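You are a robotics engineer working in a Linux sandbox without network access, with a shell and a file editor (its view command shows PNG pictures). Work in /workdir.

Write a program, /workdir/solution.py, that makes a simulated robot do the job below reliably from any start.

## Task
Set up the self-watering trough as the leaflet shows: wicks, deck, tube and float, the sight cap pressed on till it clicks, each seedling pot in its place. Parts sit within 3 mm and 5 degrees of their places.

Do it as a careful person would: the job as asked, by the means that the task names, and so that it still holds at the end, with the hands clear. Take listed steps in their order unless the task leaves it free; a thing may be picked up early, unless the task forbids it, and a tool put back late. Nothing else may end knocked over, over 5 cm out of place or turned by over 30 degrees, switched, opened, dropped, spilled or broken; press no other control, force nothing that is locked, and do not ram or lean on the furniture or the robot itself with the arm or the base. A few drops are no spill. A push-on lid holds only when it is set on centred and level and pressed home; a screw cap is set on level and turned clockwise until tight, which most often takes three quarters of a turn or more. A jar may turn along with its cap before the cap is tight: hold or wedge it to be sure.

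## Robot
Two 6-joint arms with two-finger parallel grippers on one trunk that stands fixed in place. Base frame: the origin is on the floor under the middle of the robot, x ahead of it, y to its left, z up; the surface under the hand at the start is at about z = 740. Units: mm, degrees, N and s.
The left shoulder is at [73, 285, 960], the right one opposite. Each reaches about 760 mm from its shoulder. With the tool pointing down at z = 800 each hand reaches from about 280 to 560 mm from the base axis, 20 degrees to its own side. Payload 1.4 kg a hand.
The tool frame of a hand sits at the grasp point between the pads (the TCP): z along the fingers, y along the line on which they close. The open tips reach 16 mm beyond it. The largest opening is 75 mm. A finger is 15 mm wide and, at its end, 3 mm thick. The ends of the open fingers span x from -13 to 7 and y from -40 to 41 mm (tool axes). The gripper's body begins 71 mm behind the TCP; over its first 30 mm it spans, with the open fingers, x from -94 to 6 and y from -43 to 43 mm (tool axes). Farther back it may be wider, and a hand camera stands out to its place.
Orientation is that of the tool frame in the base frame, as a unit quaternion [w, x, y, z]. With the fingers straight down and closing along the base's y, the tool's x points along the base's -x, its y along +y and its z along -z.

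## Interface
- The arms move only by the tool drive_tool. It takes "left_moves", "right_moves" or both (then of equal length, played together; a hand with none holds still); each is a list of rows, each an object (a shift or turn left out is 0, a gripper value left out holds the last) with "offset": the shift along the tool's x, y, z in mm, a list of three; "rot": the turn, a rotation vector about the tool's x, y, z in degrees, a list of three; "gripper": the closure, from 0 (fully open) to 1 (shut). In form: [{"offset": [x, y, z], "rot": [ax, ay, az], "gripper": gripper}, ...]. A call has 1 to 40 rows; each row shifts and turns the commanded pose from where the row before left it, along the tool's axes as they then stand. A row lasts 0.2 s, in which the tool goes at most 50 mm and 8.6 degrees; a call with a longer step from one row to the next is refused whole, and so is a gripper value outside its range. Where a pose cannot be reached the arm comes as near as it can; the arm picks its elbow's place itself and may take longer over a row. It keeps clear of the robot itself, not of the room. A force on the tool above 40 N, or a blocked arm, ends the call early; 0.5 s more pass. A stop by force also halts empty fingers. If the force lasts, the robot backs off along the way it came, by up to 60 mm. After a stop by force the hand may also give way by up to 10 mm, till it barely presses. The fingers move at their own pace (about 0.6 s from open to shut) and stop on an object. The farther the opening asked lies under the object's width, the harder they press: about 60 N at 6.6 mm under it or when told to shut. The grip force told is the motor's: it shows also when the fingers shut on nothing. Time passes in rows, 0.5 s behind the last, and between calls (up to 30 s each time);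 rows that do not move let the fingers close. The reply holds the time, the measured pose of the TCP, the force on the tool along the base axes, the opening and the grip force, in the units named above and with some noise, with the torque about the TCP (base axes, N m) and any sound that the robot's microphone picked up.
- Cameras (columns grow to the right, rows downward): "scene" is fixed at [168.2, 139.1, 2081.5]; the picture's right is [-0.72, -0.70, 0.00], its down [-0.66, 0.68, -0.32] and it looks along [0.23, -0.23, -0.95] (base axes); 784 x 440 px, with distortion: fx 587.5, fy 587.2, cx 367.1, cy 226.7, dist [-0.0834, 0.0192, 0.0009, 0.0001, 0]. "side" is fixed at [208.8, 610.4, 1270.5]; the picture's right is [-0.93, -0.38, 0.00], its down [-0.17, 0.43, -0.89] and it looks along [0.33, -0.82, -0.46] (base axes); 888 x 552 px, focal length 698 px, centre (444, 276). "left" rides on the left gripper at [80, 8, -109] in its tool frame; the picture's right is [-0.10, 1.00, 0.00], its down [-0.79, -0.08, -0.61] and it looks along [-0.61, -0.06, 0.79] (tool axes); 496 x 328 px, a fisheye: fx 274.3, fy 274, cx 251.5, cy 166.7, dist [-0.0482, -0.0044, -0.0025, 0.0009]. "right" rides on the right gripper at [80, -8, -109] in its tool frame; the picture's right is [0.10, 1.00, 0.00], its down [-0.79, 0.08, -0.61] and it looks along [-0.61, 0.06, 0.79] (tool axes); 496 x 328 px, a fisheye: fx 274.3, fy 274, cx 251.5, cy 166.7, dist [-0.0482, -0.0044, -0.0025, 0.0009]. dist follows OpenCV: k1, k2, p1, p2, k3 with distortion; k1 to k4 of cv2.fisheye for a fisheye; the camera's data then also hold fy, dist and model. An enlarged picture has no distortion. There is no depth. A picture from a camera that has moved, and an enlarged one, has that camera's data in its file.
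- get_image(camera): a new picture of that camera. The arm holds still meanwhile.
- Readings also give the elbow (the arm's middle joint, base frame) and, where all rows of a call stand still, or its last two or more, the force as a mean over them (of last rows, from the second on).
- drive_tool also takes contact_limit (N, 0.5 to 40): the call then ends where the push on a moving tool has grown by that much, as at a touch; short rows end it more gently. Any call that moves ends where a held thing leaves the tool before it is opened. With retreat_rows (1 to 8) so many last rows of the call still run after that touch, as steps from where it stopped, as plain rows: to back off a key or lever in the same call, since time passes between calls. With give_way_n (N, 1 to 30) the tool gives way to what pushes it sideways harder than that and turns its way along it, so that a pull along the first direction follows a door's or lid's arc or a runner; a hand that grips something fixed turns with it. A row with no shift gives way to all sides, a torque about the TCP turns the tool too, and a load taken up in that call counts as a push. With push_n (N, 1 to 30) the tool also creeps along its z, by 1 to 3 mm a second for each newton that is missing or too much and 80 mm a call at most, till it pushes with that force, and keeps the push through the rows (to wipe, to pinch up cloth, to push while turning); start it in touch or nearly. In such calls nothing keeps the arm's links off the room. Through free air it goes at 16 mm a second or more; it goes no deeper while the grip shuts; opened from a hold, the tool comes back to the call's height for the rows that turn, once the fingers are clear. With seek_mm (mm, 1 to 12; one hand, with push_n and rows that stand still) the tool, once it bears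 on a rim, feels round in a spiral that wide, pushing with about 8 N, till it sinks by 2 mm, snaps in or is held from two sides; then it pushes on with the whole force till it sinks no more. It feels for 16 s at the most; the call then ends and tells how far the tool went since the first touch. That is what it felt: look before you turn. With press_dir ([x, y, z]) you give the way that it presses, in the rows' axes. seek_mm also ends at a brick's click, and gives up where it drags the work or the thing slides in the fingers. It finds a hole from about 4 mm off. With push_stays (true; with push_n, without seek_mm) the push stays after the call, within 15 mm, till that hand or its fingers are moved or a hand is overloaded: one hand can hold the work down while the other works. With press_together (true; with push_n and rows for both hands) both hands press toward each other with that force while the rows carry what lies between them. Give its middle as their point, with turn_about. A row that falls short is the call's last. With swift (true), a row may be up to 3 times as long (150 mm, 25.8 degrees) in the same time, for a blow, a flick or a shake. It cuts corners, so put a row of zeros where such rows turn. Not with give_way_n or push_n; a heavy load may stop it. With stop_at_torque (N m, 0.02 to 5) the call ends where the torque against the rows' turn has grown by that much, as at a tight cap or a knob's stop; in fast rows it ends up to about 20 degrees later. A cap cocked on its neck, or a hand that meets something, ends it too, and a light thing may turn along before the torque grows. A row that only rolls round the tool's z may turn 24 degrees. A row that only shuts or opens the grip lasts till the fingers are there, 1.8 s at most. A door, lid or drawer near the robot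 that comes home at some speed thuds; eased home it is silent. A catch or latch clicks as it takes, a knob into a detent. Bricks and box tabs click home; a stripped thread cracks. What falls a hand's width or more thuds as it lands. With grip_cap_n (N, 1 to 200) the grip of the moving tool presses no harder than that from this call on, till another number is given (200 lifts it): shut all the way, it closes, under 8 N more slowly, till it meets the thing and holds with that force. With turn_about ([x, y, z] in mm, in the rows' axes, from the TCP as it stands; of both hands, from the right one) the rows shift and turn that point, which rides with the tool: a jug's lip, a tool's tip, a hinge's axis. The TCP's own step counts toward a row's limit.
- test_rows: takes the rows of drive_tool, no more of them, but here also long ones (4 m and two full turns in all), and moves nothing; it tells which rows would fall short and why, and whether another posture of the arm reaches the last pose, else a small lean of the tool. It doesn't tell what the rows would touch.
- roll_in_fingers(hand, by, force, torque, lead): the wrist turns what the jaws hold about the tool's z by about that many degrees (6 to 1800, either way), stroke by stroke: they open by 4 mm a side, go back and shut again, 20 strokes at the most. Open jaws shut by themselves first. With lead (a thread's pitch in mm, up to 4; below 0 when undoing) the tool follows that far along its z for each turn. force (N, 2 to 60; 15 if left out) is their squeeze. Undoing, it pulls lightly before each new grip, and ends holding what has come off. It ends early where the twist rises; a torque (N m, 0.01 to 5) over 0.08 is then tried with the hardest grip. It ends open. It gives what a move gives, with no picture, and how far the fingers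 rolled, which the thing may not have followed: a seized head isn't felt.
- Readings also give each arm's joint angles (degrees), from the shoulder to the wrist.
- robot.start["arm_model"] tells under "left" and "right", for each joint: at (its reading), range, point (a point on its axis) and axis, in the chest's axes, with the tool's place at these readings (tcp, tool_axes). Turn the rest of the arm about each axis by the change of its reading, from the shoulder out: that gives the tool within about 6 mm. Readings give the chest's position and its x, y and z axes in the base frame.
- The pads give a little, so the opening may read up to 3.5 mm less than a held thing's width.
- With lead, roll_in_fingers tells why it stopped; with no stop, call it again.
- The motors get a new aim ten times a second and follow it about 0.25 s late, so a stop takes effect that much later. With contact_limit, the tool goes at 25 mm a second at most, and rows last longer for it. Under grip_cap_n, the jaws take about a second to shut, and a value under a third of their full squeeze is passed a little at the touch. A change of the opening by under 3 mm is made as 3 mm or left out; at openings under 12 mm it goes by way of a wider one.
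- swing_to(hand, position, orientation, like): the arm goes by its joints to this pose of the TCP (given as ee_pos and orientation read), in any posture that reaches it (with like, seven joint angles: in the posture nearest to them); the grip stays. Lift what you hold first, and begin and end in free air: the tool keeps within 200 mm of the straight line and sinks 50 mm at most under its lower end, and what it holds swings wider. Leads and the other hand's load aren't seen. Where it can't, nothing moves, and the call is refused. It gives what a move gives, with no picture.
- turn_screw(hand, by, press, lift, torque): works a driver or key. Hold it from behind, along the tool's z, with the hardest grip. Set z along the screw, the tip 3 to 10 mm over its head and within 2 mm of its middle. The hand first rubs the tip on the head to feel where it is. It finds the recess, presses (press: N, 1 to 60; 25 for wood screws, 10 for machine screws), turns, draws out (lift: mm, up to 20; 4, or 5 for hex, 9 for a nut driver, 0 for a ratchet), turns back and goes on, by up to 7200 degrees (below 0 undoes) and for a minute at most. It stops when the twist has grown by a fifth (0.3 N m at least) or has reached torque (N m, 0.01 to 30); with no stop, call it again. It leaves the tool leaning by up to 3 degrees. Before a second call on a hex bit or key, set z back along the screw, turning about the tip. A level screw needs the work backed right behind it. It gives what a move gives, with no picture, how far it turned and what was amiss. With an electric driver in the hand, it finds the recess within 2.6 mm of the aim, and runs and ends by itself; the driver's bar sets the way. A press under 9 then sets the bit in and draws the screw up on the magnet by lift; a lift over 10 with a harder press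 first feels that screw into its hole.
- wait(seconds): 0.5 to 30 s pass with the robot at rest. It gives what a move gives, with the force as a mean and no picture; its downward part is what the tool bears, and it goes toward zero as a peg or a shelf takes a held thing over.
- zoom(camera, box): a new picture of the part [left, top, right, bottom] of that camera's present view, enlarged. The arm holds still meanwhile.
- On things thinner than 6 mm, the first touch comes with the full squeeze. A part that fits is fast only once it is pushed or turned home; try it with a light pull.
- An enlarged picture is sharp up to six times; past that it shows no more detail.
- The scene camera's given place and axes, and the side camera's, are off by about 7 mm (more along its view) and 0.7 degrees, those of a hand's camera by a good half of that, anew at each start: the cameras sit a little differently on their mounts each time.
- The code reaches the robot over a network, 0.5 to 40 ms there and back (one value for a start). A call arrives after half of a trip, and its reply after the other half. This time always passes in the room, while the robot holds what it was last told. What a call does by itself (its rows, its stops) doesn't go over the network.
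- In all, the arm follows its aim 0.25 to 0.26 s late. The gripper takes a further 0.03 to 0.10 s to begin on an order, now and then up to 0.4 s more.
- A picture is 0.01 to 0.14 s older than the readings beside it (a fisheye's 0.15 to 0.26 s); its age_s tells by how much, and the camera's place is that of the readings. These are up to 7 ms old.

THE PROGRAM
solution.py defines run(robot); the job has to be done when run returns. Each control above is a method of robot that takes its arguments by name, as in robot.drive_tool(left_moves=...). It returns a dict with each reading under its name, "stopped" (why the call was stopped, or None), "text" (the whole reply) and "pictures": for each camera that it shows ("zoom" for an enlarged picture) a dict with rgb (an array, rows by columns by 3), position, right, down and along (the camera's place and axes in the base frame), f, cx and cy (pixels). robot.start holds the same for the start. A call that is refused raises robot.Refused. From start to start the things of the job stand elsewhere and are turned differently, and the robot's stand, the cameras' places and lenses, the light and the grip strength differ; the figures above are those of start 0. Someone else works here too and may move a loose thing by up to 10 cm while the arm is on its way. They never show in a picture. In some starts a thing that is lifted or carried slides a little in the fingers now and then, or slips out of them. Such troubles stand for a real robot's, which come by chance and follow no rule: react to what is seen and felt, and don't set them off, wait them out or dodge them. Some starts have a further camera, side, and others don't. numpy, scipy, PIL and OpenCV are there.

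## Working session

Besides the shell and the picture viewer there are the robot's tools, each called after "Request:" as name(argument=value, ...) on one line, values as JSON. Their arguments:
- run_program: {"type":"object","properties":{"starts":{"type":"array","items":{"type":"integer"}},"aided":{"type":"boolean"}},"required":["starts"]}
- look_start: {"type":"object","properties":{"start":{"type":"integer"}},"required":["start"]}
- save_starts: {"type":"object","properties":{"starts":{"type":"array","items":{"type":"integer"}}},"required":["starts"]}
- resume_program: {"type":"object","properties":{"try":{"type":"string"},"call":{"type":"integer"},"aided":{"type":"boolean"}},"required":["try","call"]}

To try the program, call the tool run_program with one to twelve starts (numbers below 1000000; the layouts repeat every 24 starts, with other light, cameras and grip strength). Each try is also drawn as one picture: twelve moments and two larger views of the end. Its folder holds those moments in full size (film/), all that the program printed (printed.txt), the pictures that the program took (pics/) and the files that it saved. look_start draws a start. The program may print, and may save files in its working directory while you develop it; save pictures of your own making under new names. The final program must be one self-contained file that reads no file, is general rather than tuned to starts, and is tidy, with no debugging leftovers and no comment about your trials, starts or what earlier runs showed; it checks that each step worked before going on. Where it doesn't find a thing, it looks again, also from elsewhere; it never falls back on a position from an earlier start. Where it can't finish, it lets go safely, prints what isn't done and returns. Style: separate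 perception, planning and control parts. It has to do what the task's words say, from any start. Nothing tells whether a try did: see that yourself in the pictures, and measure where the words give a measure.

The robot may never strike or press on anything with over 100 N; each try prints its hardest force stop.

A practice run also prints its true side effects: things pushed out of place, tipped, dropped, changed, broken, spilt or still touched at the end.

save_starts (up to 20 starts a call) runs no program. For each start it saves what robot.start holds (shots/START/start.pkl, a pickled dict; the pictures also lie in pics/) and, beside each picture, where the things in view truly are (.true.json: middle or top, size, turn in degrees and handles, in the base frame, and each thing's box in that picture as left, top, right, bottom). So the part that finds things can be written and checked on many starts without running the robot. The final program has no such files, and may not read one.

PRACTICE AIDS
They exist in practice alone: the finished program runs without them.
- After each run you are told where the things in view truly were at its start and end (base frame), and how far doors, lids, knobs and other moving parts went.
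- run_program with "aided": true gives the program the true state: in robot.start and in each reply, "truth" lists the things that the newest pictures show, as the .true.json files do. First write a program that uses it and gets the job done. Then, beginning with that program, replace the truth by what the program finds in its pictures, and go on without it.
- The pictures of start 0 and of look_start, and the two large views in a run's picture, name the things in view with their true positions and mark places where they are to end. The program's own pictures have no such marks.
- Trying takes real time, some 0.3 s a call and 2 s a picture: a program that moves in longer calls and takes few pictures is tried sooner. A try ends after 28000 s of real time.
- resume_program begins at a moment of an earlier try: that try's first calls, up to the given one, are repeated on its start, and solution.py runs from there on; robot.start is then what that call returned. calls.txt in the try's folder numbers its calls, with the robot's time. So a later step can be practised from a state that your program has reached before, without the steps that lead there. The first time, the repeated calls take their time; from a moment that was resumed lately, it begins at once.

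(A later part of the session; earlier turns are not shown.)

```bash
cd /workdir; dmesg 2>/dev/null | grep -i "oom\|killed" | tail -8 | cut -c1-220; for s in 25 31 35 36 39; do echo "$s: $(ls runs/034_start$s | tr '\n' ' ') $(tail -1 runs/034_start$s/out.txt 2>/dev/null | cut -c1-100)"; done; grep -h "^sight \[c14" runs/034*/out.txt; echo; echo deck end grasps:; grep -c "^take.* deck .* w 32" runs/02[4-9]*/out.txt runs/03*/out.txt | grep -v ":0"; grep "^insert.*gap 3[01]" runs/02[4-9]*/out.txt runs/03*/out.txt | cut -c1-120; cat dev/ck.py dev/lib.py | head -50
```

```text
25: ck10 ck114 ck122 ck17 ck31 ck45 ck53 ck66 ck84 ck96 drive.pkl meas.pkl out.txt pics printed.txt solution.py zooms.txt  CHECKPOINT 122 advance
31: ck10 ck22 ck35 ck38 ck51 ck68 ck78 ck81 ck94 drive.pkl meas.pkl out.txt pics printed.txt solution.py zooms.txt  survey [c95 656s] 
35: ck10 ck103 ck116 ck17 ck27 ck39 ck49 ck63 ck82 ck88 drive.pkl meas.pkl out.txt pics printed.txt solution.py zooms.txt      settle 0 left [ 0.   -0.18 -1.03] 0.2 F [-2.7  1.3  0.3]
36: ck10 ck109 ck17 ck30 ck43 ck49 ck60 ck71 ck84 ck98 drive.pkl meas.pkl out.txt pics printed.txt solution.py zooms.txt      settle 0 left [ 0.34 -0.84  0.15] 0.3 F [-0.5 -0.2  0.3]
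39: ck10 ck109 ck120 ck127 ck18 ck30 ck47 ck60 ck73 ck89 drive.pkl meas.pkl out.txt pics printed.txt solution.py zooms.txt    m56 c132 deck/loose True n221 found 1.00 score 0.76 sur 4 d [-2.91  3.06  1.81] lean 0.6 at [433. 
sight [c14 332s] trough
sight [c14 294s] trough
sight [c14 327s] trough
sight [c14 343s] trough
sight [c14 339s] trough
sight [c14 331s] trough
sight [c14 319s] trough
sight [c14 288s] trough
sight [c14 339s] trough
sight [c14 349s] trough
sight [c14 356s] trough
sight [c148 1496s] wick

deck end grasps:
runs/027_start16/out.txt:1
runs/029_start22/out.txt:1
runs/029_start30/out.txt:1
runs/034_start38/out.txt:2
runs/027_start16/out.txt:insert [c105 386s] az 93 tilt 20 at [ 522. -150.  835.] drop 0 gap 31.5
runs/029_start22/out.txt:insert [c106 491s] az 90 tilt 10 at [ 492. -244.  839.] drop 0 gap 31.4
runs/034_start38/out.txt:insert [c152 1395s] az 79 tilt 40 at [ 594. -173.  841.] drop 0 gap 31.5
runs/034_start38/out.txt:insert [c183 1531s] az 78 tilt 39 at [ 592. -174.  833.] drop 0 gap 31.5
runs/034_start38/out.txt:insert [c234 1722s] az 78 tilt 40 at [ 594. -174.  839.] drop 0 gap 31.5
from vm import *
import io,zlib
_CLS={c.__name__:c for c in list(globals().values()) if isinstance(c,type)}
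class Refused(Exception): pass
class _Un(pickle.Unpickler):
    def persistent_load(s,p):
        if p[0]=='field': return np.frombuffer(p[1],np.uint8).reshape(p[2]).astype(np.float32)
        if p[0]=='refused': return Refused
        if p[0]=='view':
            v=View.__new__(View); v.f,v.centre,v.told,v.size=p[1:]; return v
        if p[0]=='pic': return np.zeros(p[1],np.uint8)
        return {'kind':lambda:KINDS[p[1]],'rob':lambda:None,'cls':lambda:_CLS[p[1]],'none':lambda:None}[p[0]]()
def load(run,n): return _Un(io.BytesIO(zlib.decompress(open(rundir(run)+f'/ck{n}','rb').read()))).load()[0]
if __name__=='__main__':
    job=load(sys.argv[1],sys.argv[2])
    for t in job.bench.things: print(t.kind.name,t.state,t.middle,t.pose[:3,2],round(heading(t.pose[:3,0])),t.sighted,t.refuted)
import glob,os,sys,pickle,json
_src=''.join(open(f).read() for f in sorted(glob.glob('/workdir/src/*.py')))
open('/tmp/whole.py','w').write(_src)
exec(compile(_src,'/tmp/whole.py','exec'))
np.set_printoptions(precision=2,suppress=True,linewidth=200)
def draw(view,items,scale=1,screens=(),gain=1.0):
    im=np.clip(view.rgb[:,:,::-1]*float(gain),0,255).astype(np.uint8)
    im=cv2.resize(im,None,fx=scale,fy=scale,interpolation=cv2.INTER_CUBIC)
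    for shape,T,col in items:
        s=Samples(view,shape,T,screens)
        for p in s.pixels: cv2.circle(im,tuple(np.round(((p+0.5)*scale-0.5)*16).astype(int)),12,col,-1,cv2.LINE_AA,4)
    return im
def grid(ims,n,out='/workdir/v/a.png'):
    h=max(i.shape[0] for i in ims); w=max(i.shape[1] for i in ims)
    ims=[cv2.copyMakeBorder(i,0,h-i.shape[0],0,w-i.shape[1],0) for i in ims]
    while len(ims)%n: ims.append(np.zeros((h,w,3),np.uint8))
    cv2.imwrite(out,np.vstack([np.hstack(ims[i:i+n]) for i in range(0,len(ims),n)]))
def q2R(q): return Rotation.from_quat([q[1],q[2],q[3],q[0]]).as_matrix()
def adj(T):
    R,t=T[:3,:3],T[:3,3]; K=np.array([[0,-t[2],t[1]],[t[2],0,-t[0]],[-t[1],t[0],0]])
    return np.block([[R,K@R],[np.zeros((3,3)),R]])
```

```bash
cd /workdir/dev; cat > t40.py <<'EOF'
from ck import *
import re
rows=[]
for d in sorted(glob.glob('/workdir/runs/02[79]_*')+glob.glob('/workdir/runs/03[014]_*')):
    cks=sorted(int(f.split('ck')[-1]) for f in glob.glob(d+'/ck*'))
    if len(cks)<6: continue
    try: job=load(os.path.basename(d),cks[-1])
    except Exception as e: print(d,e); continue
    for h in job.hands:
        sd=np.sqrt(np.diag(job.bench.belief.P)[h.tool.at][:6])
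        if sd.max()<0.8:
            rows.append(np.r_[h.tool.state[:6],twist_between(h.camera.mount,h.camera.local)/ROW_UNITS])
            if np.abs(rows[-1][:6]/ToolNode.OFFSET).max()>2: print(os.path.basename(d),h.side,rows[-1])
R=np.array(rows); print(len(R)); print('mean',R.mean(0)); print('rms',np.sqrt((R**2).mean(0))); print('max',np.abs(R).max(0)); print(np.corrcoef(R[:,:6].T)); print('pitch',np.sort(np.abs(R[:,1:4].sum(1))))
EOF
python3 t40.py; cd ..; echo first trough looks by each hand; grep -h -A1 "^   find_fingers" runs/02[79]*/out.txt runs/03[014]*/out.txt | grep "trough/loose" | sed 's/.*sur \([0-9]*\) d.*lean \([0-9.]*\).*/\1:\2/' | sort -n | tr '\n' ' '
```

```text
027_start14 left [ 3.    1.3  -1.49  2.95 -2.46  1.11 -5.71  2.73 -0.77  0.06 -0.2   0.15]
027_start14 right [ 2.85 -0.08 -0.61 -5.11 -0.57  2.2  -1.6  -6.1  -8.4  -0.1   0.16 -0.1 ]
027_start15 left [-1.92 -1.88  3.29 -3.58 -1.3  -1.84  0.41 -4.5   4.68 -0.17 -0.53 -0.25]
027_start19 right [ 1.52 -0.13 -0.15 -4.14 -2.9  -3.38  1.71 -0.04 -8.34  0.22 -0.02  0.18]
029_start34 right [ 0.2   0.15  0.08  0.27 -1.31 -4.68 -0.57  2.23  1.28  0.03 -0.03  0.07]
034_start28 left [ 3.31  0.63 -0.45  2.44  1.65  4.27  1.7   1.23  1.03  0.21  0.17 -0.01]
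034_start28 right [ 2.82 -0.41 -0.29 -4.65  0.58 -1.82  0.89 -2.37  8.53 -0.09 -0.38 -0.09]
034_start33 right [ 2.49  0.03 -0.5  -3.86  0.43 -5.98 -0.39  3.01  0.34 -0.08 -0.06  0.02]
034_start35 right [ 1.97 -0.88  0.86 -4.1   1.08 -2.31 -1.42 -0.19  5.49  0.27 -0.23  0.14]
034_start38 right [ 1.58 -0.2  -0.48 -4.89 -0.38  2.3   3.99 -2.44 -5.14 -0.01  0.22 -0.04]
55
mean [ 0.08  0.02  0.03 -0.24 -0.24 -0.54 -0.05 -0.45  0.66  0.05 -0.05 -0.01]
rms [1.44 0.52 0.72 2.27 1.37 2.16 2.3  2.4  5.72 0.18 0.24 0.23]
max [ 3.31  1.88  3.29  5.11  3.08  5.98  5.71  6.1  15.27  0.52  0.53  0.53]
[[ 1.    0.27 -0.35 -0.11  0.08  0.19]
 [ 0.27  1.   -0.88  0.58 -0.04  0.09]
 [-0.35 -0.88  1.   -0.24 -0.04 -0.02]
 [-0.11  0.58 -0.24  1.    0.04  0.12]
 [ 0.08 -0.04 -0.04  0.04  1.    0.1 ]
 [ 0.19  0.09 -0.02  0.12  0.1   1.  ]]
pitch [0.03 0.05 0.16 0.27 0.49 0.51 0.51 0.54 0.61 0.62 0.64 0.65 0.66 0.78 0.86 0.93 1.   1.   1.   1.13 1.25 1.3  1.3  1.39 1.45 1.56 1.69 1.79 1.95 2.05 2.06 2.16 2.17 2.31 2.38 2.39 2.51 2.62 2.68
 2.7  2.76 2.77 2.82 2.91 2.92 2.96 3.01 3.29 3.38 4.12 4.33 4.42 5.35 5.57 5.79]
first trough looks by each hand
0:0.3 0:0.4 0:0.5 1:0.3 1:1.4 1:1.4 1:2.1 1:2.1 2:0.5 2:0.8 2:0.9 2:1.2 2:1.7 2:1.8 2:1.9 2:2.9 3:0.5 3:0.8 3:1.2 3:1.7 3:2.8 3:2.8 3:3.1 4:0.7 4:1.7 4:2.8 4:2.8 4:3.3 4:3.9 5:1.3 5:1.5 5:2.3 5:2.8 6:1.8 6:2.9 6:3.0 7:1.5 7:1.9 8:2.1 10:3.9 13:4.0 13:4.0 13:5.1 14:4.6 16:2.1 16:2.8 19:5.7 23:4.7 23:7.2 
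```

```bash
cd /workdir; python3 - <<'EOF'
import glob,re,collections,numpy as np
S=collections.defaultdict(list)
for f in sorted(glob.glob('runs/02[79]*/out.txt')+glob.glob('runs/03[014]*/out.txt')):
    L=open(f).read().split('\n')
    for a,b in zip(L,L[1:]):
        if a.startswith(('insert','set_down')):
            m=re.match(r'  m\d+ c(\d+) (.*)/held (\w+) n(\d+) found (\S+) score (\S+) sur (\d+) d \[(.*)\] lean (\S+)',b)
            if m: S[m[2]].append((f[5:-8],m[1],m[3],float(m[5]),int(m[7]),round(float(np.linalg.norm([float(x) for x in m[8].split()])),1),float(m[9])))
for k,v in S.items():
    a=np.array([x[3:] for x in v]); print(k,len(v),'found p10/50',np.percentile(a[:,0],[10,50]),'d p50/90',np.percentile(a[:,2],[50,90]),'lean p50/90',np.percentile(a[:,3],[50,90]))
    for x in v:
        if x[4]>12 or x[6]>3 or x[2]!='True': print('    ',x)
EOF
```

```text
wick 119 found p10/50 [0.854 0.92 ] d p50/90 [0.9 2.6] lean p50/90 [1.9  2.72]
     ('027_start17', '82', 'True', 0.89, 15, 4.6, 3.1)
     ('027_start19', '93', 'True', 0.88, 13, 4.2, 2.6)
     ('029_start17', '32', 'True', 0.95, 3, 1.3, 3.6)
     ('029_start17', '79', 'True', 0.93, 6, 3.9, 4.1)
     ('030_start48', '31', 'False', 0.0, 0, 0.2, 0.1)
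     ('030_start49', '29', 'False', 0.09, 1, 1.1, 0.1)
     ('030_start50', '29', 'False', 0.04, 0, 0.3, 0.1)
     ('030_start51', '29', 'False', 0.0, 0, 0.1, 0.1)
     ('034_start32', '31', 'True', 0.91, 4, 2.7, 3.6)
     ('034_start35', '51', 'True', 0.91, 3, 1.9, 3.8)
     ('034_start39', '91', 'True', 0.96, 3, 2.2, 3.7)
     ('034_start45', '82', 'True', 0.75, 32, 6.1, 13.0)
     ('034_start45', '227', 'True', 0.62, 79, 14.5, 8.0)
     ('034_start45', '263', 'True', 0.96, 16, 4.5, 3.7)
deck 57 found p10/50 [0.866 0.96 ] d p50/90 [1.3  3.38] lean p50/90 [0.2  2.04]
     ('027_start14', '108', 'True', 0.96, 35, 6.0, 2.3)
     ('029_start17', '111', 'True', 0.97, 31, 5.9, 2.7)
     ('031_start49', '152', 'True', 0.98, 13, 3.8, 0.1)
     ('034_start38', '118', 'True', 0.95, 166, 3.1, 8.0)
     ('034_start38', '130', 'True', 0.99, 2101, 3.3, 8.6)
tube 48 found p10/50 [0.88 0.96] d p50/90 [0.7 3.1] lean p50/90 [0.3 0.9]
     ('027_start17', '207', 'True', 0.98, 699, 8.0, 4.7)
     ('027_start17', '320', 'True', 0.97, 172, 3.1, 1.0)
     ('027_start17', '448', 'True', 0.95, 127, 4.6, 3.9)
     ('027_start17', '490', 'True', 1.0, 19, 1.4, 1.0)
     ('030_start50', '225', 'True', 0.8, 22, 5.0, 0.9)
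float 23 found p10/50 [0.81 0.9 ] d p50/90 [1.1  2.16] lean p50/90 [0.3  0.88]
sight cap 34 found p10/50 [0.863 0.94 ] d p50/90 [0.95 2.41] lean p50/90 [0.4  1.24]
yellow pot 21 found p10/50 [0.66 0.69] d p50/90 [1.4 3. ] lean p50/90 [0.8 2.5]
     ('027_start14', '281', 'True', 0.63, 78, 9.7, 2.5)
     ('029_start30', '262', 'True', 0.71, 5, 2.1, 3.3)
     ('034_start28', '243', 'True', 0.66, 17, 4.1, 0.5)
pink pot 25 found p10/50 [0.604 0.71 ] d p50/90 [1.4  2.26] lean p50/90 [0.7 1.1]
blue pot 23 found p10/50 [0.558 0.64 ] d p50/90 [1.   2.64] lean p50/90 [0.5  0.88]
     ('029_start24', '277', 'True', 0.61, 34, 6.4, 0.5)
     ('034_start28', '314', 'True', 0.6, 62, 8.9, 0.9)
```

```bash
cd /workdir/dev; cat > t41.py <<'EOF'
from vm import *
import re
cases=[]
for f in sorted(glob.glob('/workdir/runs/02[79]*/out.txt')+glob.glob('/workdir/runs/03[14]*/out.txt')):
    L=open(f).read().split('\n'); run=f.split('/')[-2]; M=None
    for a,b in zip(L,L[1:]):
        m=re.match(r'  m\d+ c(\d+) wick/held True',b)
        if a.startswith(('insert','set_down')) and m:
            M=M or meas(run); c=int(m[1])
            try: v=getview(run,c)
            except Exception as e: continue
            v.log=None
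            cases.append((run,c,next(x for x in M if x['call']==c and x['kind']=='wick'),dict(rgb=v.rgb,f=v.f,cx=v.centre[0]+.5,cy=v.centre[1]+.5,position=v.told[:3,3],right=v.told[:3,0],down=v.told[:3,1],along=v.told[:3,2])))
pickle.dump(cases,open('/workdir/cache/wickheld.pkl','wb')); print(len(cases))
EOF
python3 t41.py; cat > t42.py <<'EOF'
from vm import *
cases=pickle.load(open('/workdir/cache/wickheld.pkl','rb'))
def mk(cue,prof=[(5.4, 0), (7, 2.8), (7, 33.2), (5.4, 36)]): return Shape().bound((0,0,18),20).turned(prof,cue)
def mixed(lo=False):
    s=mk(RED); k=(s.edges[:,2]>33)|(lo&(s.edges[:,2]<3)); s.edges[k,9:12]=0
    s.cones=[(a,b,c,d,ANY if b>33 or (lo and d<3) else e,n) for a,b,c,d,e,n in s.cones]; return s
for name,shape in (('red',mk(RED)),('any',mk(ANY)),('top',mixed()),('ends',mixed(True))):
    R=[]
    for run,c,m,pic in cases:
        v=View(pic); T=m['T']; local=inv(m['tool'])@m['cam']@T
        A=adjoint(inv(local)@frame(None,Grasp.PAD)); cov=A@variances((2,0.4,2),(1,3,1))@A.T
        f=fit_shape(v,shape,T,cov,scr(m))
        D=inv(m['tool'])@m['cam']@f.pose
        pitch=(np.arctan2(D[0,2],-D[2,2])-np.arctan2(local[0,2],-local[2,2]))/DEG
        R.append((f.found,f.score,pitch,*(D[:3,3]-local[:3,3])))
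        if abs(pitch)>4.5: print('   ',name,run,c,np.array(R[-1]))
    R=np.array(R); print(name,'median',np.median(R,0),'sd',R.std(0),'found min',np.sort(R[:,0])[:4])
EOF
OMP_NUM_THREADS=1 python3 t42.py
```

```text
84
    red 034_start45 82 [ 0.73  0.43 11.61 -5.58  0.    4.04]
    red 034_start45 263 [ 1.    0.64  5.84  0.35 -0.02  5.62]
red median [ 0.92  0.65  2.23 -0.46  0.01 -0.4 ] sd [0.09 0.06 1.34 1.34 0.17 1.31] found min [0.31 0.73 0.78 0.82]
    any 034_start45 263 [ 1.    0.77  5.16  0.37 -0.01  5.79]
any median [ 0.95  0.67  2.   -0.36  0.01 -0.55] sd [0.07 0.06 0.92 1.23 0.17 1.25] found min [0.4  0.8  0.83 0.87]
    top 034_start45 263 [ 1.    0.67  5.75  0.18 -0.01  5.98]
top median [ 0.95  0.71  1.66 -0.29 -0.   -0.66] sd [0.08 0.06 0.91 1.22 0.16 1.24] found min [0.3  0.83 0.85 0.87]
    ends 034_start45 263 [0.98 0.73 5.27 0.57 0.   5.48]
ends median [ 0.96  0.69  2.48 -0.22 -0.   -0.9 ] sd [0.07 0.06 0.95 1.29 0.17 1.35] found min [0.35 0.87 0.88 0.91]
```

```bash
cd /workdir; grep -n "" runs/034_start38/out.txt | cut -c1-165 | sed -n '241,$p' | grep "Trouble\|survey\|approach\|:take\|insert\|set_down\|trough/loose [TF]\|sits\|sight \[" | head -48; echo; grep -n "" runs/034_start38/out.txt | cut -c1-150 | sed -n '/approach.*pink pot.*seat/,/pink pot doesn/p' | grep -v "settle\|CHECK" | tail -42
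```

```text
241:!! Trouble: the deck doesn't go in
243:survey [c178 1509s] 
244:   survey c182 -> None []
246:insert [c183 1531s] az 78 tilt 39 at [ 592. -174.  833.] drop 0 gap 31.5
285:!! Trouble: the deck doesn't go in
287:survey [c208 1641s] 
288:   survey c212 -> None []
290:set_down [c214 1672s] az 45 tilt 40 at [468.  92. 791.] gap 31.5
296:approach [c221 1686s] deck right az 45 tilt 40 at [470.  97. 765.] -> az 78 tilt 40 at [ 592. -172.  815.] seat
299:take [c223 1691s] deck right az 45 tilt 40 at [469.  96. 765.] w 32 play 7.0
309:insert [c234 1722s] az 78 tilt 40 at [ 594. -174.  839.] drop 0 gap 31.5
333:  m83 c252 trough/loose True n33 found 0.91 score 0.60 sur 20 d [ 2.76 13.37 -1.62] lean 0.4 at [ 597. -152.  740.]
348:!! Trouble: the deck doesn't go in
350:   TEXT 264 ['right hand out of reach, approached as far as the arm can: row 5 (row 5: joint 4 at its end (1 is at the shoulder); short by 11.0 mm and 1.0 degree
351:   SHORT 264 d out of reach, approached as far as the arm can: row 5 (row 5: joint 4 at its end (1 is at the shoulder); short by 11.0 mm and 1.0 degrees)
355:   TEXT 265 ['right hand out of reach, approached as far as the arm can: row 2 (row 2: joint 4 at its end (1 is at the shoulder); short by 9.0 mm and 0.0 degrees
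363:   TEXT 267 ['right hand out of reach, approached as far as the arm can: row 2 (row 2: joint 4 at its end (1 is at the shoulder); short by 9.0 mm and 0.0 degrees
364:survey [c268 1892s] 
365:   survey c272 -> None []
367:set_down [c275 1929s] az 45 tilt 40 at [469.  93. 790.] gap 31.5
373:approach [c282 1948s] deck left az -45 tilt 15 at [474. 104. 766.] -> az 15 tilt 15 at [472.  99. 766.] stop
376:take [c286 1970s] deck left az -49 tilt 15 at [448. 105. 766.] w 12 play 7.0
386:set_down [c295 1992s] az 14 tilt 12 at [460. 100. 793.] gap 11.4
399:approach [c303 2015s] deck right az 15 tilt 29 at [468. 100. 765.] -> az -3 tilt 28 at [ 593. -152.  815.] seat
402:take [c307 2035s] deck right az 11 tilt 35 at [505.  89. 764.] w 12 play 7.0
412:insert [c318 2061s] az -3 tilt 34 at [ 593. -151.  837.] drop 0 gap 11.4
414:  m97 c320 trough/loose True n134 found 0.90 score 0.67 sur 7 d [ 0.92 -4.05 -2.55] lean 0.5 at [ 599. -155.  740.]
416:  m98 c323 trough/loose True n85 found 0.85 score 0.63 sur 1 d [-1.19  1.78 -1.35] lean 0.1 at [ 599. -154.  740.]
420:  m100 c325 trough/loose True n84 found 0.83 score 0.63 sur 0 d [-0.4   0.24 -0.23] lean 0.1 at [ 599. -154.  740.]
424:  m102 c327 trough/loose True n83 found 0.81 score 0.62 sur 1 d [-0.03 -0.52  0.16] lean 0.1 at [ 599. -154.  740.]
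428:  m104 c329 trough/loose True n60 found 0.83 score 0.60 sur 2 d [ 0.39  0.4  -1.33] lean 0.1 at [ 599. -153.  740.]
432:  m106 c331 trough/loose True n64 found 0.94 score 0.75 sur 17 d [ 0.38 -1.09  3.97] lean 0.3 at [ 599. -154.  740.]
440:  m109 c338 trough/loose True n155 found 0.81 score 0.48 sur 3 d [-0.22  0.94 -0.66] lean 0.1 at [ 599. -153.  740.]
442:   sits c338 -> True deck rel [ 0.34 -0.49  0.32] off 1.25 lean 0.1
444:approach [c338 2138s] tube right az 0 tilt 22 at [ 599. -331.  807.] -> az -0 tilt 21 at [ 587. -252.  820.] seat
449:take [c341 2146s] tube right az 0 tilt 22 at [ 600. -331.  807.] w 24 play 7.0
459:insert [c349 2170s] az 0 tilt 22 at [ 585. -249.  881.] drop 4 gap 22.9
485:   sits c373 -> True tube rel [-0.04 -0.34 -0.54] off 0.35 lean 0.5
487:approach [c373 2250s] float right az 20 tilt 22 at [ 380. -209.  831.] -> az 10 tilt 22 at [ 585. -252.  844.] seat
493:take [c376 2259s] float right az 20 tilt 22 at [ 380. -209.  830.] w 13 play 7.0
503:insert [c388 2290s] az 1 tilt 22 at [ 584. -250.  914.] drop 10 gap 12.2
523:   sits c401 -> True float rel [ 0.12 -1.44 -0.05] off 1.44 lean 0.6
525:approach [c401 2351s] sight cap right az -79 tilt -6 at [ 294. -416.  765.] -> az -60 tilt 6 at [ 348. -524.  765.] stop
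529:take [c404 2369s] sight cap right az -82 tilt -6 at [ 294. -417.  765.] w 50 play 7.0
539:set_down [c415 2398s] az -60 tilt 6 at [ 348. -522.  799.] gap 49.1
545:approach [c422 2416s] sight cap right az 30 tilt -35 at [ 357. -521.  763.] -> az -10 tilt 55 at [ 582. -249.  844.] seat
548:take [c424 2426s] sight cap right az 29 tilt -38 at [ 357. -520.  763.] w 26.5 play 7.0
558:insert [c433 2459s] az -10 tilt 55 at [ 580. -250.  877.] drop 0 gap 26.0

632:  m181 c488 deck/seated True n15 found 0.80 score 0.54 sur 4 d [-3.58 -1.4   0.56] lean 0.3 at [ 601. -151.  791.]
633:  m182 c488 parts block/loose True n19 found 1.00 score 0.58 sur 42 d [-14.94   4.8    0.24] lean 0.6 at [ 369. -159.  740.]
634:  m183 c490 pink pot/loose True n87 found 0.83 score 0.55 sur 5 d [-0.87 -1.87  2.82] lean 0.8 at [ 470. -249.  741.]
637:  m184 c494 pink pot/loose True n121 found 0.69 score 0.39 sur 2 d [ 0.2  -0.82  2.12] lean 0.5 at [ 470. -249.  741.]
640:   take c500 -> None gap 48.9 slip [-1.36  0.   -2.01  0.23  0.39 61.63]
643:insert [c501 2652s] az -52 tilt 55 at [602. -48. 853.] drop 1 gap 48.9
644:  m185 c502 pink pot/held True n103 found 0.78 score 0.44 sur 2 d [ 1.02 -0.87  0.84] lean 0.5 at [606. -55. 805.]
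645:  m186 c503 deck/seated True n67 found 0.64 score 0.39 sur 26 d [-18.65   1.37  -5.75] lean 1.4 at [ 596. -145.  791.]
647:  m187 c506 deck/seated True n35 found 0.80 score 0.58 sur 14 d [-4.55 -1.97 -3.63] lean 0.6 at [ 596. -144.  791.]
648:  m188 c506 pink pot/held True n103 found 0.74 score 0.42 sur 2 d [-0.41  0.26 -0.16] lean 0.5 at [606. -46. 802.]
649:   look_in c506 -> None rel [ 1.12  1.07 37.49] off 1.50 lean 0.6
650:   lower c507 -> False to 24 w0 rel [-1.15 -1.73 30.93] off 2.12 lean 0.4 F [-1.1  1.   2.6]
651:  m189 c508 deck/seated True n45 found 0.84 score 0.60 sur 14 d [-1.75  1.77 -0.99] lean 0.7 at [ 596. -144.  791.]
652:  m190 c508 pink pot/held True n99 found 0.66 score 0.37 sur 1 d [-0.27 -0.06  0.03] lean 0.3 at [602. -50. 796.]
653:   look_in c508 -> None rel [-2.11 -3.51 31.83] off 4.13 lean 1.2
654:   lower c509 -> False to 23 w2.0 rel [ 3.18 -2.5  30.66] off 4.07 lean 1.2 F [-1.4  0.2  0.8]
655:  m191 c510 deck/seated True n43 found 0.84 score 0.66 sur 8 d [-1.57  0.32 -1.59] lean 0.3 at [ 596. -144.  791.]
656:  m192 c510 pink pot/held True n107 found 0.64 score 0.35 sur 5 d [-0.65  0.65  0.12] lean 1.2 at [609. -49. 798.]
657:   look_in c510 -> None rel [ 4.83 -2.36 33.73] off 5.42 lean 1.5
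659:  m193 c512 deck/seated True n53 found 0.85 score 0.63 sur 2 d [-0.56  0.55  0.77] lean 0.2 at [ 596. -144.  791.]
660:  m194 c512 pink pot/held True n105 found 0.65 score 0.37 sur 1 d [-0.52  0.41  0.11] lean 0.5 at [604. -48. 798.]
661:   look_in c512 -> None rel [ 0.11 -1.38 33.76] off 1.46 lean 0.1
662:   lower c513 -> False to 24 w0 rel [ 0.15 -3.96 31.04] off 4.03 lean 0.8 F [ 0.8 -0.2  2.7]
663:  m195 c514 deck/seated True n36 found 0.78 score 0.60 sur 2 d [-2.38 -0.03 -1.72] lean 0.3 at [ 596. -144.  791.]
664:  m196 c514 pink pot/held True n107 found 0.58 score 0.34 sur 2 d [-0.67  0.52  0.13] lean 0.8 at [605. -49. 798.]
665:   look_in c514 -> None rel [ 1.55 -2.89 33.16] off 3.37 lean 0.9
666:   lower c515 -> False to 23 w3.0 rel [ 2.18 -3.37 31.63] off 4.09 lean 1.0 F [-1.5  1.1  1.5]
667:  m197 c516 deck/seated True n48 found 0.81 score 0.65 sur 3 d [ 0.75  0.16 -0.43] lean 0.3 at [ 596. -144.  791.]
668:  m198 c516 pink pot/held True n107 found 0.60 score 0.34 sur 1 d [-0.54  0.42  0.16] lean 0.6 at [605. -50. 798.]
669:   look_in c516 -> None rel [ 1.17 -3.34 33.37] off 3.64 lean 0.9
671:  m199 c520 deck/seated True n39 found 0.85 score 0.65 sur 0 d [-1.03 -0.85 -0.47] lean 0.2 at [ 596. -144.  791.]
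672:  m200 c520 pink pot/held True n107 found 0.62 score 0.35 sur 1 d [-0.51  0.44  0.15] lean 0.7 at [604. -45. 798.]
673:   look_in c520 -> None rel [-0.11  1.68 33.64] off 1.58 lean 0.3
674:   lower c521 -> False to 24 w0 rel [ 0.78 -1.05 31.52] off 1.40 lean 0.4 F [-2.1  0.9  2.8]
675:  m201 c522 deck/seated True n36 found 0.83 score 0.60 sur 4 d [-2.17 -1.86 -1.33] lean 0.0 at [ 596. -144.  790.]
676:  m202 c522 pink pot/held True n106 found 0.62 score 0.35 sur 3 d [-0.86  0.73  0.03] lean 1.4 at [605. -46. 798.]
677:   look_in c522 -> None rel [ 1.47  0.7  33.62] off 1.63 lean 0.4
678:   lower c523 -> False to 23 w4.0 rel [ 2.69 -2.68 32.56] off 3.91 lean 1.1 F [-1.1  1.5  0.9]
679:  m203 c524 deck/seated True n48 found 0.83 score 0.66 sur 2 d [ 1.49  1.53 -0.6 ] lean 0.2 at [ 596. -144.  790.]
680:  m204 c524 pink pot/held True n106 found 0.69 score 0.37 sur 4 d [-1.03  0.88  0.14] lean 1.4 at [605. -50. 798.]
681:   look_in c524 -> None rel [ 1.04 -3.58 33.7 ] off 3.85 lean 0.9
682:!! Trouble: the pink pot doesn't go in
```

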